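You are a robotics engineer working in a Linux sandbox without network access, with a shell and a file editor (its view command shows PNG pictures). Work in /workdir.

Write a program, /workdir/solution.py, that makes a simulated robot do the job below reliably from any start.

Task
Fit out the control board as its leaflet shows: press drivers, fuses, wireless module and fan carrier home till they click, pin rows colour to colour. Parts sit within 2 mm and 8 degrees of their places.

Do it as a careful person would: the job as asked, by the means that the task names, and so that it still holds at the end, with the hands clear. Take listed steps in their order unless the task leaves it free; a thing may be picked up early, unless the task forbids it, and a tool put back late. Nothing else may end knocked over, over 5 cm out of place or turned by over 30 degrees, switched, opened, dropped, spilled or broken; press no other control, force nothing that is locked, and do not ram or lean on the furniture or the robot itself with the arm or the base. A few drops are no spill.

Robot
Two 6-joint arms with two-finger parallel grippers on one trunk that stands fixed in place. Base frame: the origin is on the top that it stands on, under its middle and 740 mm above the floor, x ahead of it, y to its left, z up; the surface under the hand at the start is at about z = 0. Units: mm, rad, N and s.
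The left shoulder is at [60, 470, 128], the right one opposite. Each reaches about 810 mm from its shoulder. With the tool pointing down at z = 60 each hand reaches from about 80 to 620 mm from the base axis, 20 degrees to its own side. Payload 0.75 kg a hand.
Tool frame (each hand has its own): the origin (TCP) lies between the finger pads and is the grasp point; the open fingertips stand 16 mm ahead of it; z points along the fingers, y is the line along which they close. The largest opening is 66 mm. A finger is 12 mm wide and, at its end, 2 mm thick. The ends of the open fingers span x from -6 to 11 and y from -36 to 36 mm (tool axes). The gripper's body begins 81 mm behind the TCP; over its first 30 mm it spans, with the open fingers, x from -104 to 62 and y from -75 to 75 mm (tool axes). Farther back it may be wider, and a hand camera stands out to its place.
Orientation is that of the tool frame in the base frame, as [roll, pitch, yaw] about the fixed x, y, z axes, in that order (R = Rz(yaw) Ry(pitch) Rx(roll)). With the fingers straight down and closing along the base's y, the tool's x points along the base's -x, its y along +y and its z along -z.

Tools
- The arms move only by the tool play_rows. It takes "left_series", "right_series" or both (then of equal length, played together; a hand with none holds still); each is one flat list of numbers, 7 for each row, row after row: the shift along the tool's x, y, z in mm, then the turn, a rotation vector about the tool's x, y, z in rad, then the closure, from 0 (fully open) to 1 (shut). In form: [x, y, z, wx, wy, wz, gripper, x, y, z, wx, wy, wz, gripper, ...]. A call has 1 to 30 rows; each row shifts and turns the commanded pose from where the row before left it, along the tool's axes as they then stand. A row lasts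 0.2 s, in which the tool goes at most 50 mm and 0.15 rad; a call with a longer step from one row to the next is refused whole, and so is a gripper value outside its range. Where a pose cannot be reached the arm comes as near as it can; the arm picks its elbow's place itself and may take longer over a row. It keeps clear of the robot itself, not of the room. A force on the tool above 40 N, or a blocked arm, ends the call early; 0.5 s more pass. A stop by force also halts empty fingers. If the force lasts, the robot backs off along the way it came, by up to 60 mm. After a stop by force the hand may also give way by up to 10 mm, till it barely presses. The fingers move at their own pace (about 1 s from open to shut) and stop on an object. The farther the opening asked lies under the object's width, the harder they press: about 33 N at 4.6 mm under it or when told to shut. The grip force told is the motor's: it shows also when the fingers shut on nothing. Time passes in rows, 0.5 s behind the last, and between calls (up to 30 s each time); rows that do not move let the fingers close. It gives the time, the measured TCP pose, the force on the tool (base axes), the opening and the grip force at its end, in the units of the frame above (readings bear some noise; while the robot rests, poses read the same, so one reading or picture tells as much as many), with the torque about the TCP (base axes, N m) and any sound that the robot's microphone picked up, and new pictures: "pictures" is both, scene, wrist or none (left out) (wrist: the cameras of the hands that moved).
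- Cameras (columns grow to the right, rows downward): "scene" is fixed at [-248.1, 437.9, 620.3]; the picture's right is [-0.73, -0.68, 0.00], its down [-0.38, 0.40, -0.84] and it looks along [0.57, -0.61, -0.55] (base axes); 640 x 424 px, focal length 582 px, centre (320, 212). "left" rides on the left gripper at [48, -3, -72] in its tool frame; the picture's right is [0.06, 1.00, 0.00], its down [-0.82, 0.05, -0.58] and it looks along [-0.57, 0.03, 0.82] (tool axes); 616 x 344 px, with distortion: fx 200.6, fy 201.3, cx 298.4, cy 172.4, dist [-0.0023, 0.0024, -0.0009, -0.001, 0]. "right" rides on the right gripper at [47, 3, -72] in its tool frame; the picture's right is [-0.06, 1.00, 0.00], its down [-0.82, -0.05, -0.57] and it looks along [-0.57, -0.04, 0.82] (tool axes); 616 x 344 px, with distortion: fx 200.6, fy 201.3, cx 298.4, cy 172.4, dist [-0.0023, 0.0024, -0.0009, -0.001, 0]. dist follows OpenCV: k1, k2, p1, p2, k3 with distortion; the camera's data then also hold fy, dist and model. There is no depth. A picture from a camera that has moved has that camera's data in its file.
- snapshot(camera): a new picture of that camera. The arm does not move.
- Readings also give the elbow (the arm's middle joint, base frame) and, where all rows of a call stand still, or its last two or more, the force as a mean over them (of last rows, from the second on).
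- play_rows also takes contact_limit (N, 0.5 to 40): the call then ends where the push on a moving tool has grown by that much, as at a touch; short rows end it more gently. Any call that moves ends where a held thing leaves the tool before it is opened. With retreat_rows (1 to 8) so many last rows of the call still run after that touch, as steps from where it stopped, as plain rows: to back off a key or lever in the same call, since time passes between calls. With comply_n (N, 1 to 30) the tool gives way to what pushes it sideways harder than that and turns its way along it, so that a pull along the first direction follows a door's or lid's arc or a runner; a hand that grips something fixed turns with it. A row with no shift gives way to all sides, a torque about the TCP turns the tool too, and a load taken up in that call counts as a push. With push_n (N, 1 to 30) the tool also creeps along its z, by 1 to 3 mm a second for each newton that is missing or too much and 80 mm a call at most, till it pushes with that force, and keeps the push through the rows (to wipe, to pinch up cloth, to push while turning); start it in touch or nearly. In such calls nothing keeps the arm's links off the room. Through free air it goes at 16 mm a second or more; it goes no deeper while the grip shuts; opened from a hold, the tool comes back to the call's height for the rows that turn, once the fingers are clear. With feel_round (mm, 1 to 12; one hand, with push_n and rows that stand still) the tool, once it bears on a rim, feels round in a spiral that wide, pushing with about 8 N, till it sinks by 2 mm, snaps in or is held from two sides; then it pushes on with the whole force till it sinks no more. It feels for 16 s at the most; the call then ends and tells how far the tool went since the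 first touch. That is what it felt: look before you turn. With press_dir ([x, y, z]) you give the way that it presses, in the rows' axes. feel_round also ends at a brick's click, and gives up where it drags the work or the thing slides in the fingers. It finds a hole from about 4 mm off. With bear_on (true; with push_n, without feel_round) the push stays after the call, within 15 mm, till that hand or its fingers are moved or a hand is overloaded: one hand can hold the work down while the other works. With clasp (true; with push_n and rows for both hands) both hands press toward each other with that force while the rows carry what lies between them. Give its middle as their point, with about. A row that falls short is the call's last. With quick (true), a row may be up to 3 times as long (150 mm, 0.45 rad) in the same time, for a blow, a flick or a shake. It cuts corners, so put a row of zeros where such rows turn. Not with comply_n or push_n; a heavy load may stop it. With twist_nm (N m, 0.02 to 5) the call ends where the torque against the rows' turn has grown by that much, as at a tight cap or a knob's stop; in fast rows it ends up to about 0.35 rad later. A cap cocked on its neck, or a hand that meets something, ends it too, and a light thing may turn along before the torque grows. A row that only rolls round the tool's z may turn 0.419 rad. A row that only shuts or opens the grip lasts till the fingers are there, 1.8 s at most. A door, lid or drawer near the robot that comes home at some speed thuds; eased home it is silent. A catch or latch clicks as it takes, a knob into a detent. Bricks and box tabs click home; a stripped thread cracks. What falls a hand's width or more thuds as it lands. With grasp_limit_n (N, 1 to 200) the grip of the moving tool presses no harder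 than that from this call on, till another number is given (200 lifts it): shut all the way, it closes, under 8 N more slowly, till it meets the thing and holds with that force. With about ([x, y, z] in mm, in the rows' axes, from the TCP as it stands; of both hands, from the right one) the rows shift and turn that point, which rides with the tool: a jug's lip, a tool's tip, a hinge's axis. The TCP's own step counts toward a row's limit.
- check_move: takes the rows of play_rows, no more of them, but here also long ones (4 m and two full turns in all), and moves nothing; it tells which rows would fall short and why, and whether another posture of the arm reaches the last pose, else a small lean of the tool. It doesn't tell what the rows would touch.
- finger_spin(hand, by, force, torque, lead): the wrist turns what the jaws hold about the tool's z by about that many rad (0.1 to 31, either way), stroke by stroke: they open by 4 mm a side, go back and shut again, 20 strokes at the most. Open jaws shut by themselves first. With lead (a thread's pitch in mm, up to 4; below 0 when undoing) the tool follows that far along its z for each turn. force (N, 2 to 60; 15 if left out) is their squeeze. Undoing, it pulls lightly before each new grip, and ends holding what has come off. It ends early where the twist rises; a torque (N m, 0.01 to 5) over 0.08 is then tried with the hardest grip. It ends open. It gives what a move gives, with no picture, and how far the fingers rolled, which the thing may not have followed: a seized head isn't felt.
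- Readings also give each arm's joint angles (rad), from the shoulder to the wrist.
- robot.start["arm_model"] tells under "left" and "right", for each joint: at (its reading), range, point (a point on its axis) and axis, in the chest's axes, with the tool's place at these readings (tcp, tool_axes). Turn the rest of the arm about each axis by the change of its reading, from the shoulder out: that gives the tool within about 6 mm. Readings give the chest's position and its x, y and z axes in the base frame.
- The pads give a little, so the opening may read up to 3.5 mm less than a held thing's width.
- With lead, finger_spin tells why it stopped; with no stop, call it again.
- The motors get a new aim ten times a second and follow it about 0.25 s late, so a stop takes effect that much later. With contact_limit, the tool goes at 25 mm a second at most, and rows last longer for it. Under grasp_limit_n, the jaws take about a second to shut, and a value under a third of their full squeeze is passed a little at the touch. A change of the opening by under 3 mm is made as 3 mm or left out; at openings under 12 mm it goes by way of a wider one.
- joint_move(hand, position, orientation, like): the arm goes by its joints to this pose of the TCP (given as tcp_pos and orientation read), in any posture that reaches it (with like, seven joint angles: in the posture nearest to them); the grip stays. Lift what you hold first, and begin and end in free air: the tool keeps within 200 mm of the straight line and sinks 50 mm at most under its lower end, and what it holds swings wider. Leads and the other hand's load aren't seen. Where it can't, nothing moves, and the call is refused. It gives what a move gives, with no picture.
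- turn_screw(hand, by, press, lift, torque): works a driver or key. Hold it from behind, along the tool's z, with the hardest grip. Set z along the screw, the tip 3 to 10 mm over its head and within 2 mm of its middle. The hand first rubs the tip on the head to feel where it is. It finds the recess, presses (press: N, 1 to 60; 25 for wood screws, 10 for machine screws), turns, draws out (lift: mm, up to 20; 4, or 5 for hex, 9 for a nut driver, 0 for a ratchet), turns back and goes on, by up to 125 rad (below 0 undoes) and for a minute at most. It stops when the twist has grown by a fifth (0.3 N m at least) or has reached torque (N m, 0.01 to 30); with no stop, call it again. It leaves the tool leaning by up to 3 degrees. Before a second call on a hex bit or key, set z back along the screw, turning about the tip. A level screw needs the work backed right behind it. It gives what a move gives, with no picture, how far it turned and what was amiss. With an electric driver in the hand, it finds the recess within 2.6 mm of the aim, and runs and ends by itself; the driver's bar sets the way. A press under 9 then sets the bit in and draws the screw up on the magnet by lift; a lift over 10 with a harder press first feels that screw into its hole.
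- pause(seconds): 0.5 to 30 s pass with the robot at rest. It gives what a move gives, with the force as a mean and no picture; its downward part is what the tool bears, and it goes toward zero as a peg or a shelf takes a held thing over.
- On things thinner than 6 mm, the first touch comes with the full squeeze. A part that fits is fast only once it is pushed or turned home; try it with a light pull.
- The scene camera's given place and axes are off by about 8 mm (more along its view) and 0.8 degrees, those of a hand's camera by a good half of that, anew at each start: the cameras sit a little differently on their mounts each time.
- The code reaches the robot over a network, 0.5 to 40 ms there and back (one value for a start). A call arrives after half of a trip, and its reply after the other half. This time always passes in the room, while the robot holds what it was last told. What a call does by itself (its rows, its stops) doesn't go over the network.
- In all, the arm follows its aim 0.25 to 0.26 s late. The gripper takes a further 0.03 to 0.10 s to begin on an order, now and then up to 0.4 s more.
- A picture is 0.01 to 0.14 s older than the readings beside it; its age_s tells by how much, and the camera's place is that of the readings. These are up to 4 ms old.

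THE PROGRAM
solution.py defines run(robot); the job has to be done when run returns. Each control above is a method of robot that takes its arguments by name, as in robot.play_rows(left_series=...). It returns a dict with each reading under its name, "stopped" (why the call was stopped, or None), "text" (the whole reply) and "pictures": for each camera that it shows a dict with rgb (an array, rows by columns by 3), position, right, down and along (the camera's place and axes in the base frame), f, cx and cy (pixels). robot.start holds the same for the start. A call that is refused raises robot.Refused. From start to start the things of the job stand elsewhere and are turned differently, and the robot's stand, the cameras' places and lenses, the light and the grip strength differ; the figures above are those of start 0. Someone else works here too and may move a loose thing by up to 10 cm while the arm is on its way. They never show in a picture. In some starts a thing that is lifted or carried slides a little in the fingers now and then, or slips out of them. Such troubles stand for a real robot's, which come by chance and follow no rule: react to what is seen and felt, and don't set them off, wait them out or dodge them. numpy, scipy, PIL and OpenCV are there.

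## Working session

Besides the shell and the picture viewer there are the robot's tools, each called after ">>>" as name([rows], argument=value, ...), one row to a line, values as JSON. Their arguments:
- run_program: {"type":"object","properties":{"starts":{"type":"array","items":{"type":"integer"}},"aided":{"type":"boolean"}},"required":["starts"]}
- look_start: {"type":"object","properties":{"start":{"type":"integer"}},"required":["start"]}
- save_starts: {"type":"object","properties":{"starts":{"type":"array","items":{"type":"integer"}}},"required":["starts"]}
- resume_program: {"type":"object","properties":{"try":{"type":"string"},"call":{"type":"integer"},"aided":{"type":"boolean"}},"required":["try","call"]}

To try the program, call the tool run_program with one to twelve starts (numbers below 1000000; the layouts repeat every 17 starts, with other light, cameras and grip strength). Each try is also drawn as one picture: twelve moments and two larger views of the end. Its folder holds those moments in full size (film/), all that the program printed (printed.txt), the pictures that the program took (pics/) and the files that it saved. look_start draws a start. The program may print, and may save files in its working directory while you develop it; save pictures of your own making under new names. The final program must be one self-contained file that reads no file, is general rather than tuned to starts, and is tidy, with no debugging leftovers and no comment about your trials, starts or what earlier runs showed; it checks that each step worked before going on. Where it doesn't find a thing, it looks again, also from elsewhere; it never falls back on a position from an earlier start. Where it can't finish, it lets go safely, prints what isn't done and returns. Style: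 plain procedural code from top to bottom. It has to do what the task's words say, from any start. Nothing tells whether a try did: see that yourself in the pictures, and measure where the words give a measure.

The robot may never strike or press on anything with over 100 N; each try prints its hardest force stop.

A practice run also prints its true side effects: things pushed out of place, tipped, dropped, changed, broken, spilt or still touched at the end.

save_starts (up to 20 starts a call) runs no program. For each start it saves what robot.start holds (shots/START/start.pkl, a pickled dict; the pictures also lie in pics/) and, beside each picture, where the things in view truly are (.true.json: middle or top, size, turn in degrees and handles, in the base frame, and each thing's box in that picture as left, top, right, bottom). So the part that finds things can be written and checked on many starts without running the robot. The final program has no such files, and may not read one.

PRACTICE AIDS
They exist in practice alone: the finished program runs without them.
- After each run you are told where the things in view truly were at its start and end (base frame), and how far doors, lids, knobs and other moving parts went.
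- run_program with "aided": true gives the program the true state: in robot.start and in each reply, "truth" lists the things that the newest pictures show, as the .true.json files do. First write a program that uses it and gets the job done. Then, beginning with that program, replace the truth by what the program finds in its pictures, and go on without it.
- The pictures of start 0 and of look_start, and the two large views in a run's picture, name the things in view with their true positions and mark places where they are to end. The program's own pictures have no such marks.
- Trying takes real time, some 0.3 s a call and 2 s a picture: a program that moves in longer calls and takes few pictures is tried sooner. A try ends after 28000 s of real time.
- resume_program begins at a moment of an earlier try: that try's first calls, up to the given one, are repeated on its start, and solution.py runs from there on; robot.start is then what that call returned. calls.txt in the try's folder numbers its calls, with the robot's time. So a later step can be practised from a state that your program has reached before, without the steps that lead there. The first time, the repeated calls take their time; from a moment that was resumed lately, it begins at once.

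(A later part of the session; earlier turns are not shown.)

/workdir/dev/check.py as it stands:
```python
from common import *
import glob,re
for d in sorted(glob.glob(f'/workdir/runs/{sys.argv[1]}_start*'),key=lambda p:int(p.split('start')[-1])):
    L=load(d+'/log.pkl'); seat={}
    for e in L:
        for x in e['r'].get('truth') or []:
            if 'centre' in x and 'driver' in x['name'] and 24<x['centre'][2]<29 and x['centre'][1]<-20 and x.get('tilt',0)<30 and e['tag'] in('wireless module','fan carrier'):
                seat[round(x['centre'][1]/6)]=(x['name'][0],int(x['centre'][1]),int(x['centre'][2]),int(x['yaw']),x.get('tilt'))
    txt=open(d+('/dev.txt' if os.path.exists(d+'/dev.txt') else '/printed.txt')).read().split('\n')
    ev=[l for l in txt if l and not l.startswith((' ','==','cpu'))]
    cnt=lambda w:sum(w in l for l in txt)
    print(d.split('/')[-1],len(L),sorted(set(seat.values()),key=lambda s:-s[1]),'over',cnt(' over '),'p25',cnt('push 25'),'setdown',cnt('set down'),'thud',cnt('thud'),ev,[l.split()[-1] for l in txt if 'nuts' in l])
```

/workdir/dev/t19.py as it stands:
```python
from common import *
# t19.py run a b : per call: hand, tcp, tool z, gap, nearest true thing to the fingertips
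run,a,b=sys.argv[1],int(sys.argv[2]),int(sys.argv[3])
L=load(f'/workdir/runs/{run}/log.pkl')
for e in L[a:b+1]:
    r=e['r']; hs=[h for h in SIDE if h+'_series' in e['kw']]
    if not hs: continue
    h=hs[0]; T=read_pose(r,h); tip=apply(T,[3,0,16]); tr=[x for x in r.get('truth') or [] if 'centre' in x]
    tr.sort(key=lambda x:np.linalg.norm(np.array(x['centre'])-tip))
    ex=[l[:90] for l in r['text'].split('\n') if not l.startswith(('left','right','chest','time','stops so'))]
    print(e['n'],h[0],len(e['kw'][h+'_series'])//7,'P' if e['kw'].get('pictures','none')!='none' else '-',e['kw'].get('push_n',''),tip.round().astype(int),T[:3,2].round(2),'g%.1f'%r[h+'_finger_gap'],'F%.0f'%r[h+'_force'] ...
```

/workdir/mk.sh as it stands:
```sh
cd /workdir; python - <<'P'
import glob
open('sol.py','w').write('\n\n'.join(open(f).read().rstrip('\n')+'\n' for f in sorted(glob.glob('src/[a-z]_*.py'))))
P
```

>>> run_program(starts=[10,11,12,13,15], aided=true)

```text
start 10: the program ran to its end; ended at 719 s after 317 calls; force stops 0; side effects: none; picture: runs/021_start10/film.png
truly, at the start (base frame, mm): blue motor driver middle [175.0, -140.0, 7.0], turned -111.0 degrees; blue motor driver middle [442.0, -158.0, 7.0], turned 15.0 degrees; blue motor driver middle [459.0, 51.0, 7.0], turned 95.0 degrees; gold motor driver middle [151.0, -20.0, 7.0], turned -89.0 degrees; red fuse middle [242.0, -54.0, 3.0], turned -49.0 degrees; yellow fuse middle [236.0, 6.0, 3.0], turned 95.0 degrees; wireless module middle [424.0, -41.0, 7.0], turned 65.0 degrees; fan carrier middle [322.0, -360.0, 24.0], turned -167.0 degrees; board leaflet middle [594.0, -47.0, 133.0], turned -88.0 degrees; spare gear middle [331.0, 284.0, 25.0], turned -90.0 degrees
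truly, at the end (base frame, mm): blue motor driver middle [349.0, -75.0, 26.0], turned -89.0 degrees; blue motor driver middle [349.0, -109.0, 25.0], turned -90.0 degrees; blue motor driver middle [349.0, -143.0, 25.0], turned -90.0 degrees; gold motor driver middle [349.0, -177.0, 26.0], turned -90.0 degrees; red fuse middle [304.0, -74.0, 23.0], turned 90.0 degrees; yellow fuse middle [304.0, -110.0, 23.0], turned 90.0 degrees; wireless module middle [305.0, -172.0, 21.0], turned -90.0 degrees; fan carrier middle [349.0, -126.0, 32.0], turned -90.0 degrees; spare gear middle [331.0, 284.0, 25.0], turned -90.0 degrees

start 11: the program ran to its end; ended at 642 s after 281 calls; force stops 0; side effects: none; picture: runs/021_start11/film.png
truly, at the start (base frame, mm): blue motor driver middle [179.0, -75.0, 7.0], turned -132.0 degrees; blue motor driver middle [241.0, 4.0, 7.0], turned 14.0 degrees; blue motor driver middle [219.0, 91.0, 7.0], turned 28.0 degrees; gold motor driver middle [431.0, 132.0, 7.0], turned -57.0 degrees; red fuse middle [399.0, 9.0, 3.0], turned -154.0 degrees; yellow fuse middle [506.0, 82.0, 3.0], turned 108.0 degrees; wireless module middle [238.0, -42.0, 7.0], turned 130.0 degrees; fan carrier middle [431.0, -228.0, 24.0], turned -113.0 degrees; spare gear middle [331.0, 284.0, 25.0], turned -90.0 degrees; board leaflet middle [608.0, -204.0, 133.0], turned -89.0 degrees
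truly, at the end (base frame, mm): red fuse middle [304.0, -74.0, 23.0], turned -90.0 degrees; yellow fuse middle [304.0, -110.0, 23.0], turned 90.0 degrees; wireless module middle [305.0, -172.0, 21.0], turned -90.0 degrees; fan carrier middle [349.0, -126.0, 32.0], turned -90.0 degrees; cover nut middle [331.0, 519.0, 97.0], turned -90.0 degrees; board leaflet middle [608.0, -204.0, 133.0], turned -89.0 degrees

start 12: the program ran to its end; ended at 1111 s after 484 calls; force stops 3, the hardest at 47 N; side effects: none; picture: runs/021_start12/film.png
truly, at the start (base frame, mm): blue motor driver middle [471.0, -138.0, 7.0], turned 65.0 degrees; blue motor driver middle [451.0, 173.0, 7.0], turned -91.0 degrees; blue motor driver middle [378.0, -46.0, 7.0], turned 168.0 degrees; gold motor driver middle [264.0, 34.0, 7.0], turned 134.0 degrees; red fuse middle [224.0, 93.0, 3.0], turned -46.0 degrees; yellow fuse middle [499.0, 107.0, 3.0], turned -137.0 degrees; wireless module middle [435.0, -226.0, 7.0], turned 77.0 degrees; fan carrier middle [202.0, -187.0, 24.0], turned -60.0 degrees; spare gear middle [331.0, 234.0, 25.0], turned -90.0 degrees; cover nut middle [331.0, 379.0, 97.0], turned -90.0 degrees; stripped gear middle [331.0, 413.0, 68.0], turned -84.0 degrees; extruder cover middle [331.0, 424.0, 85.0], turned -90.0 degrees; board leaflet middle [615.0, -245.0, 133.0], turned -87.0 degrees
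truly, at the end (base frame, mm): red fuse middle [304.0, -124.0, 23.0], turned 90.0 degrees; yellow fuse middle [304.0, -160.0, 23.0], turned 90.0 degrees; wireless module middle [305.0, -222.0, 21.0], turned -90.0 degrees; fan carrier middle [349.0, -176.0, 32.0], turned 90.0 degrees; cover nut middle [331.0, 379.0, 97.0], turned -90.0 degrees; extruder cover middle [331.0, 424.0, 85.0], turned -90.0 degrees; stripped gear middle [331.0, 413.0, 68.0], turned -84.0 degrees; cover nut middle [331.0, 469.0, 97.0], turned -90.0 degrees; spare gear middle [331.0, 234.0, 25.0], turned -90.0 degrees; board leaflet middle [615.0, -245.0, 133.0], turned -87.0 degrees

start 13: the program ran to its end; ended at 774 s after 354 calls; force stops 0; side effects: none; picture: runs/021_start13/film.png
truly, at the start (base frame, mm): blue motor driver middle [99.0, 72.0, 7.0], turned 105.0 degrees; blue motor driver middle [260.0, 31.0, 7.0], turned 168.0 degrees; blue motor driver middle [435.0, -229.0, 7.0], turned -29.0 degrees; gold motor driver middle [259.0, 251.0, 7.0], turned -169.0 degrees; red fuse middle [438.0, 8.0, 3.0], turned -72.0 degrees; yellow fuse middle [219.0, -123.0, 3.0], turned 118.0 degrees; wireless module middle [390.0, 186.0, 9.0], turned -108.0 degrees; fan carrier middle [285.0, -318.0, 24.0], turned 17.0 degrees; spare gear middle [331.0, 284.0, 25.0], turned -90.0 degrees; board leaflet middle [593.0, -142.0, 133.0], turned -92.0 degrees; cover nut middle [331.0, 428.0, 97.0], turned -90.0 degrees; extruder cover middle [331.0, 474.0, 85.0], turned -90.0 degrees; stripped gear middle [331.0, 463.0, 68.0], turned -84.0 degrees
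truly, at the end (base frame, mm): red fuse middle [304.0, -74.0, 23.0], turned 90.0 degrees; yellow fuse middle [304.0, -110.0, 23.0], turned 90.0 degrees; wireless module middle [305.0, -172.0, 21.0], turned -90.0 degrees; fan carrier middle [349.0, -127.0, 32.0], turned 90.0 degrees; cover nut middle [331.0, 428.0, 97.0], turned -90.0 degrees; extruder cover middle [331.0, 474.0, 85.0], turned -90.0 degrees; spare gear middle [331.0, 284.0, 25.0], turned -90.0 degrees; board leaflet middle [593.0, -142.0, 133.0], turned -92.0 degrees

start 15: the program ran to its end; ended at 747 s after 325 calls; force stops 1, the hardest at 44 N; side effects: none; picture: runs/021_start15/film.png
truly, at the start (base frame, mm): blue motor driver middle [325.0, 212.0, 7.0], turned -155.0 degrees; blue motor driver middle [155.0, 74.0, 7.0], turned -69.0 degrees; blue motor driver middle [241.0, -211.0, 7.0], turned -163.0 degrees; gold motor driver middle [425.0, 5.0, 7.0], turned -113.0 degrees; red fuse middle [426.0, 139.0, 3.0], turned 119.0 degrees; yellow fuse middle [243.0, 151.0, 3.0], turned -150.0 degrees; wireless module middle [418.0, -170.0, 7.0], turned -43.0 degrees; fan carrier middle [296.0, -374.0, 24.0], turned -99.0 degrees; spare gear middle [331.0, 284.0, 25.0], turned -90.0 degrees; board leaflet middle [598.0, -66.0, 133.0], turned -89.0 degrees; cover nut middle [331.0, 429.0, 97.0], turned -90.0 degrees; stripped gear middle [331.0, 463.0, 68.0], turned -84.0 degrees; extruder cover middle [331.0, 474.0, 85.0], turned -90.0 degrees; cover nut middle [331.0, 519.0, 97.0], turned -90.0 degrees
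truly, at the end (base frame, mm): blue motor driver middle [350.0, -75.0, 26.0], turned -90.0 degrees; red fuse middle [304.0, -74.0, 23.0], turned 90.0 degrees; yellow fuse middle [304.0, -110.0, 23.0], turned 90.0 degrees; wireless module middle [305.0, -172.0, 21.0], turned -90.0 degrees; fan carrier middle [349.0, -126.0, 32.0], turned -90.0 degrees; cover nut middle [331.0, 429.0, 97.0], turned -90.0 degrees; extruder cover middle [331.0, 474.0, 85.0], turned -90.0 degrees; stripped gear middle [331.0, 463.0, 68.0], turned -84.0 degrees; cover nut middle [331.0, 519.0, 97.0], turned -90.0 degrees
```

```bash
cd /workdir/dev; python check.py 020; python check.py 021
```

```text
020_start1 315 [('b', -125, 25, -90, 0), ('b', -159, 26, -91, 1), ('b', -193, 26, -90, 0), ('g', -227, 25, -90, 0)] over 8 p25 0 setdown 1 thud 0 ['driver X: the grip missed', 'driver Y: the grip missed', 'all parts are home'] [']']
020_start2 367 [('b', -75, 26, -90, 0), ('b', -109, 26, -91, 1), ('b', -143, 26, -89, 3), ('g', -177, 26, -90, 1)] over 10 p25 2 setdown 3 thud 0 ['driver X: the grip missed', 'driver X: the driver X is not where it was', 'wireless module: it sits badly in the fingers', 'all parts are home'] ['0.]']
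020_start4 411 [('b', -75, 25, -90, 0), ('b', -109, 26, -90, 0), ('b', -143, 26, -90, 1), ('g', -177, 26, -90, 1)] over 8 p25 0 setdown 5 thud 0 ['driver Y: the driver Y is not where it was', '10 A fuse: the grip missed', '10 A fuse: it slipped from the right hand', 'all parts are home'] ['-0.16]']
020_start5 301 [] over 5 p25 0 setdown 3 thud 0 ['10 A fuse: it slipped from the right hand', '10 A fuse: no way to grip the 10 A fuse', '10 A fuse: no way to grip the 10 A fuse', '10 A fuse: no way to grip the 10 A fuse', '10 A fuse: no way to grip the 10 A fuse', '10 A fuse: no way to grip the 10 A fuse', '10 A fuse: no way to grip the 10 A fuse', '10 A fuse: no way to grip the 10 A fuse', 'giving up on the 10 A fuse', 'not done: 10 A fuse, 20 A fuse, wireless module, fan carrier'] ['0.43]']
020_start8 360 [('b', -75, 25, -90, 0), ('b', -109, 25, -91, 0), ('b', -143, 26, -91, 0), ('g', -177, 26, -90, 1)] over 10 p25 3 setdown 3 thud 0 ['wireless module: it sits badly in the fingers', 'all parts are home'] ['-0.16]']
020_start9 307 [('b', -75, 25, -89, 0), ('b', -109, 25, -90, 0), ('b', -143, 25, -90, 0), ('g', -177, 25, -90, 0)] over 8 p25 0 setdown 1 thud 0 ['wireless module: the grip missed', 'all parts are home'] ['-0.12]']
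021_start10 318 [('b', -75, 26, -89, 0), ('b', -109, 25, -90, 0), ('b', -143, 25, -90, 0), ('g', -177, 26, -90, 0)] over 9 p25 1 setdown 2 thud 0 ['all parts are home'] ['-0.12]']
021_start11 282 [('b', -75, 26, -90, 1), ('b', -109, 25, -89, 0), ('b', -143, 25, -89, 0), ('g', -177, 25, -90, 0)] over 8 p25 0 setdown 0 thud 0 ['10 A fuse: it slipped from the left hand', 'all parts are home'] ['0.]']
021_start12 485 [('b', -125, 25, -90, 0), ('b', -159, 25, -90, 0), ('b', -193, 25, -89, 0), ('g', -227, 26, -89, 0)] over 15 p25 6 setdown 4 thud 0 ['wireless module: it sits badly in the fingers', 'wireless module: it sits badly in the fingers', 'wireless module: it sits badly in the fingers', 'all parts are home'] ['0.31]']
021_start13 355 [('b', -76, 25, -90, 0), ('b', -110, 26, -91, 0), ('b', -144, 25, -90, 0), ('g', -177, 26, -90, 0)] over 9 p25 1 setdown 4 thud 0 ['20 A fuse: the 20 A fuse is not where it was', 'all parts are home'] ['0.]']
021_start15 326 [('b', -75, 26, -90, 1), ('b', -109, 26, -90, 0), ('b', -143, 25, -90, 0), ('g', -177, 26, -90, 0)] over 8 p25 0 setdown 2 thud 0 ['driver Z: the grip missed', 'driver Z: no way to grip the driver Z', 'driver Z: no way to grip the driver Z', 'all parts are home'] [']']
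```

```bash
cd /workdir; cat > fin.sh <<'P'
cd /workdir; sh mk.sh; grep -v '# DEBUG' sol.py > final.py; python -c "import final"
P
sh fin.sh; cp final.py final_019.py; sed -n '/== 10 A fuse 0/,/== 10 A fuse 3/p' runs/020_start5/dev.txt | cut -c1-150
```

```text
== 10 A fuse 0 call 199 cpu 61
   grip right pass 1 1.0 5 [ 0. -0. -1.] [ 392. -120.   17.]
   relocate 10 A fuse [ 0.2 -0.3  1.3 -1.1  0.2 -0.1] 0.73
   grip right pass 1 1.0 5 [-0.  0. -1.] [ 391. -120.   17.]
   relocate 10 A fuse [-0.1  0.1 -0.5  0.7  0.1 -0.1] 0.77
   at [ 0.52  0.45 -1.15 -0.   -0.01 -0.  ] [-9.6 -9.9  0. ]
   gap right 17.8 19 32.9 [-7.  -7.5  2. ]
   set down right [178.   1.   2.] [-0. -0. -1.]
   STOPPED right stopped in row 7 (right hand): the held thing left the tool; the commanded pose is now the measured one 0.0 [-4.5 -7.8 -2.6]
10 A fuse: it slipped from the right hand
== 10 A fuse 1 call 211 cpu 63
10 A fuse: no way to grip the 10 A fuse
== 10 A fuse 2 call 224 cpu 72
10 A fuse: no way to grip the 10 A fuse
== 10 A fuse 3 call 237 cpu 82
```

```bash
cd /workdir; sed -n '/== wireless module 0/,/== fan carrier 0/p' runs/021_start12/dev.txt | grep -v -E "board|STOPPED.*(sank|as much)" | cut -c1-130
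```

```text
== wireless module 0 call 239 cpu 65
   grip right seat 1 0.0 5 [ 0. -0. -1.] [ 433. -224.   24.]
   relocate wireless module [-0.9  0.2 -0.6 -0.1  0.1  1.2] 0.36
   grip right seat 1 0.1 5 [ 0.  0. -1.] [ 434. -224.   23.]
   relocate wireless module [ 0.3  0.2 -0.  -0.   0.   0.1] 0.4
   at [ 0.42 -0.78 -0.01 -0.   -0.   -0.  ] [-3.9 -1.6  0.7]
   gap right 19.2 20.2 33.2 [-4.8 -1.1  0. ]
   load right [-0.5 -0.1  0.9] [ 0.1 -0.1  0. ] own 667 flipped -236 gap 19.2
   load right [ 0.2 -0.2 -0.4] [ 0.6  0.9 -1.1] own 781 flipped -224 gap 19.2
   load right [ 0.2 -0.1 -0.3] [ 0.2  0.7 -0.4] own 658 flipped -197 gap 19.2
   over [-1.98 -1.29  5.02  0.35 -0.23  0.15]
   push 20 ['ch: [0.8, 0.4, -4.9]'] [-3.5 -1.6  0.2] 19.2
   now [-0.28 -0.15 -0.6   0.48 -0.6  -0.08]
   push 25 [] [ -7.2 -10.6  29.9] 19.2
   eased [-4.  -4.  -1.1]
   now [-0.71 -0.46 -2.35  0.9  -0.98 -0.18]
   load right [ 0.6 -0.1 -3.4] [ 0.3 16.1 -0.4] own 369 flipped -166 gap 19.2
   load right [ 0.1 -0.1 -1. ] [ 0.3 -0.1 -0.4] own 873 flipped -165 gap 19.2
   load right [ 0.1  0.1 -0.8] [ 0.1 -0.1 -0.2] own 796 flipped -199 gap 19.2
   over [-0.74 -0.12  4.33 -1.55  0.82 -0.11]
   push 20 ['ch: [1.1, 0.0, -1.7]'] [-2.9 -2.8  1.3] 19.2
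   now [ 0.74 -0.09  2.66 -1.44 -0.6  -0.02]
   STOPPED right stopped in row 5 (right hand): the force on the tool passed its limit at 47 N (the readings are from after the st
   push 25 [] [-0.2 -0.4  4.8] 19.4
   now [ 0.86 -0.05  2.55 -1.06 -1.09  0.25]
   load right [ 0.4  0.  -0.3] [ 0.1  0.4 -0. ] own 399 flipped -151 gap 19.2
wireless module: it sits badly in the fingers
   set down right [220.   0.   6.] [ 0.29  0.01 -0.96]
   relocate wireless module [ 0.5  0.4  0.2 -0.   0.  -0.4] 0.3
== wireless module 1 call 296 cpu 74
   grip right seat 1 0.0 5 [-0. -0. -1.] [224.   0.  24.]
   relocate wireless module [-0.9  0.   0.4 -0.   0.1  0.1] 0.25
   grip right seat 1 0.0 5 [-0. -0. -1.] [223.   0.  24.]
   relocate wireless module [ 0.3 -0.2  0.1  0.  -0.1  0. ] 0.29
   at [-0.8   0.59 -0.33  0.01  0.    0.  ] [-1.3 -3.   2.4]
   gap right 19.2 20.2 33.0 [-1.  -5.6  3.6]
   load right [-0.1  0.1  0.6] [-0.2  0.3  0. ] own 785 flipped -280 gap 19.2
   load right [ 0.3 -0.1 -0.2] [ 0.2  1.  -0.3] own 788 flipped -269 gap 19.2
   load right [ 1.   0.4 -0.8] [-0.2  2.8  0.4] own 607 flipped -273 gap 19.2
   over [-1.54 -0.46  4.95  0.25 -0.04  0.29]
   push 20 ['ch: [1.4, 0.4, -5.6]'] [-2.5 -1.9 -0.1] 19.2
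   now [ 0.14  0.28 -1.29  0.2  -0.23  0.11]
   push 25 [] [-6.2 -7.5 28.7] 19.2
   eased [ 0.1 -0.3  0.8]
   now [ 1.04  0.47 -2.54  0.79 -0.84  0.07]
   load right [ 0.3 -0.3 -3.3] [ 0.4 15.3 -0.3] own 385 flipped -171 gap 19.2
   load right [ 0.1  0.  -0.9] [-0.1 -0.3  0.1] own 918 flipped -179 gap 19.2
   load right [ 0.1 -0.  -0.8] [-0.1 -0.3  0.2] own 830 flipped -164 gap 19.2
   over [-0.6   0.37  7.78 -0.37  0.36 -0.11]
   push 20 [' [-10.6, -1.1, -0.4]'] [-3.1 -8.9 10.2] 19.2
   eased [0.8 0.  3.9]
   now [-10.06   0.88   3.72   0.17  -0.43   0.23]
   load right [ 0.3 -0.  -0.7] [ 0.   1.  -0.1] own 377 flipped -145 gap 19.2
wireless module: it sits badly in the fingers
   set down right [220.   0.   6.] [ 0.28  0.   -0.96]
   relocate wireless module [ 0.9 -0.9  0.2 -0.   0.  -0.1] 0.29
== wireless module 2 call 348 cpu 82
   grip right seat 1 0.0 5 [ 0. -0. -1.] [224.  -1.  23.]
   relocate wireless module [-0.5  0.4  0.5  0.2  0.1 -0.4] 0.35
   grip right seat 1 0.0 5 [-0. -0. -1.] [224.  -1.  24.]
   relocate wireless module [-0.1  0.   0.   0.  -0.  -0.2] 0.35
   at [-0.91 -0.51  0.01  0.01  0.    0.  ] [ -4.  -11.6  -0.2]
   gap right 19.2 20.2 32.9 [ 0.4 -0.6  4.2]
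   load right [-0.3 -0.   0.3] [-0.2  0.4 -0. ] own 649 flipped -212 gap 19.2
   load right [ 0.3 -0.1 -0.4] [ 0.3  0.7 -0.5] own 759 flipped -236 gap 19.2
   load right [ 0.5  0.5 -0.6] [-0.1  1.3 -0.2] own 658 flipped -234 gap 19.2
   over [ 0.32  2.31  7.52  0.3  -0.14  0.13]
   push 20 ['h: [1.6, -2.6, -6.3]'] [-0.9  0.4  2.5] 19.2
   now [ 1.99  0.02 -2.47  0.45 -0.15  0.19]
   push 25 [] [-5.8 -7.8 31.1] 19.2
   eased [1.8 0.7 0.9]
   now [ 2.03  0.01 -2.21  1.14 -0.83  0.24]
   load right [ 0.4 -0.2 -2. ] [ 0.3  8.3 -0.1] own 398 flipped -159 gap 19.2
   load right [ 0.2  0.1 -0.7] [-0.2  0.4 -0. ] own 815 flipped -205 gap 19.2
   load right [ 0.2  0.  -0.6] [-0.1  0.3 -0.1] own 752 flipped -207 gap 19.2
   over [-0.78  0.07  4.78 -0.77  0.52 -0.11]
   push 20 ['h: [1.4, -0.8, -3.1]'] [-2.5 -2.3  4.4] 19.2
   now [ 1.05 -0.13  0.63 -0.87  0.28  0.07]
   STOPPED right stopped in row 5 (right hand): the force on the tool passed its limit at 44 N (the readings are from after the st
   push 25 [] [-2.5 -1.3  5.4] 19.4
   now [ 1.13 -0.18  0.51 -0.36 -0.27  0.3 ]
   load right [ 0.3  0.1 -0.3] [-0.2  0.6  0.2] own 453 flipped -188 gap 19.2
   load right [ 0.1 -0.  -0.7] [ 0.  -0.  -0.1] own 856 flipped -211 gap 19.2
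   load right [ 0.2  0.1 -0.6] [-0.2 -0.   0.2] own 766 flipped -211 gap 19.2
   over [-1.69 -0.78  6.03 -0.25  0.34  0.03]
   push 20 [': [-2.5, -0.9, -2.9]'] [12.  14.9  8.4] 19.2
   eased [ 1.1 -0.8  5.7]
   now [-3.43 -0.36  0.88  1.21 -0.47  3.29]
   STOPPED right stopped in row 5 (right hand): the force on the tool passed its limit at 44 N (the readings are from after the st
   push 25 [] [1.7 0.4 4.9] 19.2
   now [-3.35 -0.39  1.06  1.76 -1.03  3.15]
   load right [ 0.2 -0.1 -1.8] [ 0.2 11.7 -0.4] own 760 flipped -234 gap 19.2
wireless module: it sits badly in the fingers
   set down right [220.   0.   6.] [ 0.35  0.   -0.93]
   relocate wireless module [ 0.8 -0.1  0.2 -0.   0.  -0.4] 0.35
== wireless module 3 call 427 cpu 98
   grip right seat 1 0.0 5 [ 0. -0. -1.] [223.   0.  23.]
   relocate wireless module [-0.2 -0.7  0.8  0.2  0.1  0.3] 0.3
   grip right seat 1 0.0 5 [-0. -0. -1.] [223.  -1.  24.]
   relocate wireless module [ 0.1  0.2 -0.  -0.   0.   0.2] 0.32
   grip right seat 1 0.0 5 [-0. -0. -1.] [223.  -0.  24.]
   relocate wireless module [-0.2 -0.2  0.   0.  -0.  -0.2] 0.32
   at [-1.8  -0.18 -0.36 -0.   -0.   -0.  ] [1.3 2.2 4.2]
   gap right 19.2 20.2 33.1 [-1.5 -5.   4.7]
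   load right [-0.2  0.2  0.6] [-0.2 -0.  -0.1] own 704 flipped -276 gap 19.2
   load right [ 0.4  0.6 -0.3] [-0.2  1.7 -0.4] own 745 flipped -268 gap 19.2
   load right [ 0.4  0.3 -0.3] [ 0.1  1.2 -0.5] own 675 flipped -247 gap 19.2
   over [-0.73  0.87  7.63  0.31  0.01  0.11]
   HEARD ['heard: snap']
   push 20 ['h: [0.4, -1.3, -5.8]'] [-0.5 -0.4  1.6] 19.2
   now [ 0.41  0.25 -2.11  1.54 -1.37  0.22]
== fan carrier 0 call 465 cpu 111
```

```bash
cd /workdir/dev; python t19.py 021_start12 245 296 | cut -c1-175 | grep -v " l " | sed -n '1,26p'; for s in 020_start2 020_start8 021_start10 021_start13 019_start0; do echo "## $s"; sed -n '/== wireless module 0/,/== fan carrier 0/p' ../runs/$s/dev.txt 2>/dev/null| grep -E "over|push|now|HEARD|sits" | cut -c1-80; done
```

```text
245 r 5 -  [ 433 -227   11] [-0.06  0.07 -1.  ] g29.9 F5 [('wireless module', [435, -226, 7], 77, 0)]
246 r 1 -  [ 432 -227    8] [-0.07  0.07 -1.  ] g29.9 F4 [('wireless module', [435, -226, 7], 77, 0)]
247 r 1 -  [ 431 -227    8] [-0.07  0.07 -1.  ] g29.9 F-0 [('wireless module', [435, -226, 7], 77, 0)]
248 r 1 -  [ 432 -226   10] [-0.07  0.07 -1.  ] g29.9 F-1 [('wireless module', [435, -226, 7], 77, 0)]
249 r 1 -  [ 433 -227   10] [-0.07  0.07 -1.  ] g29.9 F1 [('wireless module', [435, -226, 7], 77, 0)]
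250 r 1 -  [ 433 -227   10] [-0.07  0.07 -1.  ] g19.2 F0 [('wireless module', [435, -226, 7], 77, 0)]
251 r 6 -  [ 433 -226   52] [-0.08  0.08 -0.99] g19.2 F-6 [('wireless module', [436, -225, 49], 77, 0)]
252 r 30 -  [253   0  78] [-0.28  0.77 -0.58] g19.2 F4 [('wireless module', [235, 1, 60], -113, 50)]
253 r 1 -  [253   0  77] [-0.28  0.77 -0.58] g19.2 F4 [('wireless module', [235, 1, 60], -113, 50)]
257 r 13 P  [ 298 -219   63] [-0.07  0.06 -1.  ] g19.2 F5 [('wireless module', [302, -219, 60], -90, 0)]
258 r 3 P  [ 299 -221   43] [-0.07  0.06 -1.  ] g19.2 F5 [('wireless module', [303, -221, 40], -90, 0)]
259 r 2 -  [ 299 -223   35] [-0.07  0.06 -1.  ] g19.2 F4 [('wireless module', [303, -222, 32], -90, 1)]
260 r 1 -  [ 299 -224   34] [-0.07  0.06 -1.  ] g19.2 F5 [('wireless module', [303, -223, 31], -90, 1)]
261 r 1 -  [ 301 -224   34] [-0.07  0.06 -1.  ] g19.2 F3 [('wireless module', [305, -223, 31], -90, 1)]
262 r 1 -  [ 301 -224   34] [-0.07  0.06 -1.  ] g19.2 F2 [('wireless module', [305, -223, 31], -90, 1)]
263 r 1 -  [ 301 -223   34] [-0.07  0.06 -1.  ] g19.2 F0 [('wireless module', [305, -222, 31], -90, 1)]
264 r 2 -  [ 299 -224   31] [-0.07  0.06 -1.  ] g19.2 F2 [('wireless module', [303, -223, 28], -90, 0)]
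265 r 5 - 20 [ 301 -223   25] [-0.06  0.06 -1.  ] g19.2 F0 [('wireless module', [304, -222, 25], -90, 15)] the right tool went since the first touch: [0.8, 0.4, -4.9] stopped 
266 r 20 - 25 [ 301 -223   23] [-0.05  0.07 -1.  ] g19.2 F30 [('wireless module', [304, -222, 25], -90, 15)]
267 r 1 -  [ 300 -224   23] [-0.05  0.07 -1.  ] g19.2 F-1 [('wireless module', [303, -223, 25], -90, 15)] stopped in row 1 (right hand): the force on the tool changed by as mu
268 r 5 -  [ 299 -222   50] [-0.07  0.06 -1.  ] g19.2 F-7 [('wireless module', [302, -221, 51], -90, 16)]
269 r 13 -  [251  -2  70] [-0.29  0.76 -0.59] g19.2 F5 [('wireless module', [234, -5, 56], -113, 59)]
273 r 14 P  [ 300 -228   50] [ 0.19  0.01 -0.98] g19.2 F6 [('wireless module', [302, -221, 55], -90, 1)]
274 r 3 P  [ 300 -230   29] [ 0.2   0.01 -0.98] g19.2 F6 [('wireless module', [302, -222, 34], -90, 1)]
275 r 2 -  [ 301 -230   22] [ 0.2   0.01 -0.98] g19.2 F6 [('wireless module', [302, -221, 28], -90, 1)]
276 r 1 -  [ 301 -231   24] [ 0.2  -0.   -0.98] g19.2 F-1 [('wireless module', [303, -223, 29], -91, 2)]
## 020_start2
   over [-0.27  0.41  7.02 -0.11  0.14 -0.21]
   STOPPED right stopped in row 5 (right hand): it sank and bears again, or is h
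   push 20 ['h: [0.1, -0.1, -3.2]'] [-5.3 -1.5 -1.5] 19.2
   now [-0.32  0.27  2.1  -0.05  0.72 -0.42]
   push 25 [] [-1.2 -7.1 27.3] 19.2
   STOPPED right stopped in row 1 (right hand): the force on the tool changed by
   now [-0.3   0.24  2.08  0.12  0.62 -0.61]
   over [-2.08 -0.13  6.27 -0.59  0.94  0.08]
   STOPPED right stopped in row 5 (right hand): it sank and bears again, or is h
   push 20 ['h: [1.3, -0.2, -3.8]'] [-4.7 -3.1 -0.6] 19.2
   now [-0.82  0.13  2.26  0.88  0.45 -0.04]
   push 25 [] [-0.6 -6.4 28.5] 19.2
   STOPPED right stopped in row 1 (right hand): the force on the tool changed by
   now [-1.12  0.1   3.35  1.14  0.41 -0.11]
wireless module: it sits badly in the fingers
   over [-0.13  0.21  7.4   0.57 -0.12 -0.01]
   HEARD ['heard: snap']
   STOPPED right stopped in row 5 (right hand): it sank and bears again, or is h
   push 20 ['h: [-0.8, 0.2, -6.9]'] [-3.6 -2.4  3. ] 12.2
   now [-0.87  1.11  0.26  1.68 -0.7   0.03]
## 020_start8
   over [-2.2  -1.37  5.65 -0.2   0.49  0.02]
   push 20 ['ch: [1.6, 0.1, -5.3]'] [ 3.3  4.4 11. ] 19.2
   STOPPED right stopped in row 1 (right hand): the force on the tool changed by
   now [ 0.5   0.02 -0.59  0.82  0.05 -0.28]
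   push 25 [] [ -6.7 -10.8  27.5] 19.2
   STOPPED right stopped in row 1 (right hand): the force on the tool changed by
   now [ 1.51  0.13 -2.25  1.25 -0.29 -0.01]
   over [ 0.83  2.46  6.21 -0.    0.11 -0.47]
   push 20 ['h: [1.5, -0.8, -2.2]'] [ 9.5 16.2  7.6] 19.2
   STOPPED right stopped in row 1 (right hand): the force on the tool changed by
   now [ 3.83  4.    2.74  1.33 -0.77  0.35]
   push 25 [] [-2.6 -2.6 29.1] 19.2
   STOPPED right stopped in row 1 (right hand): the force on the tool changed by
   now [10.84 13.63  3.43  3.87 -2.83  0.97]
wireless module: it sits badly in the fingers
   over [-0.78 -1.6   6.77 -0.22  0.03 -0.07]
   HEARD ['heard: snap']
   STOPPED right stopped in row 5 (right hand): it sank and bears again, or is h
   push 20 ['h: [0.6, -0.1, -6.2]'] [-1.2 -0.5  2.2] 19.2
   now [ 0.72  0.01 -2.18  0.69 -0.68  0.12]
## 021_start10
   over [-0.32 -0.5   5.76  0.4  -0.5   0.07]
   HEARD ['heard: snap']
   STOPPED right stopped in row 5 (right hand): it sank and bears again, or is h
   push 20 ['ch: [0.7, 0.1, -6.0]'] [-0.8 -1.1  2.6] 19.2
   now [ 0.87 -0.2  -2.02  0.79 -1.04  0.07]
## 021_start13
   over [-0.81  0.43  8.18  0.56 -0.44 -0.04]
   HEARD ['heard: snap']
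   STOPPED right stopped in row 5 (right hand): it sank and bears again, or is h
   push 20 ['h: [0.3, -0.5, -6.1]'] [-2.2 -1.3  2.5] 19.2
   now [ 0.12  0.12  0.11  1.6  -1.57 -0.03]
## 019_start0
```

```bash
cd /workdir && ls && wc -l src/*.py && cat mk.sh fin.sh && cat solution.py
```

```text
__pycache__
crop.py
dev
fin.sh
final.py
final_019.py
lsheet.py
mk.sh
pics
runs
sheet.py
shots
sol.py
solution.py
src
src_018
src_019
start0
v
  343 src/a_base.py
  102 src/b_models.py
  220 src/c_see.py
  251 src/d_fit.py
  227 src/e_find.py
  132 src/f_plan.py
  107 src/g_survey.py
  456 src/h_work.py
 1838 total
cd /workdir; python - <<'P'
import glob
open('sol.py','w').write('\n\n'.join(open(f).read().rstrip('\n')+'\n' for f in sorted(glob.glob('src/[a-z]_*.py'))))
P
cd /workdir; sh mk.sh; grep -v '# DEBUG' sol.py > final.py; python -c "import final"
import sys; sys.path[:0]=['/workdir','/workdir/dev']
import devrun
def run(robot): devrun.full(robot)
```

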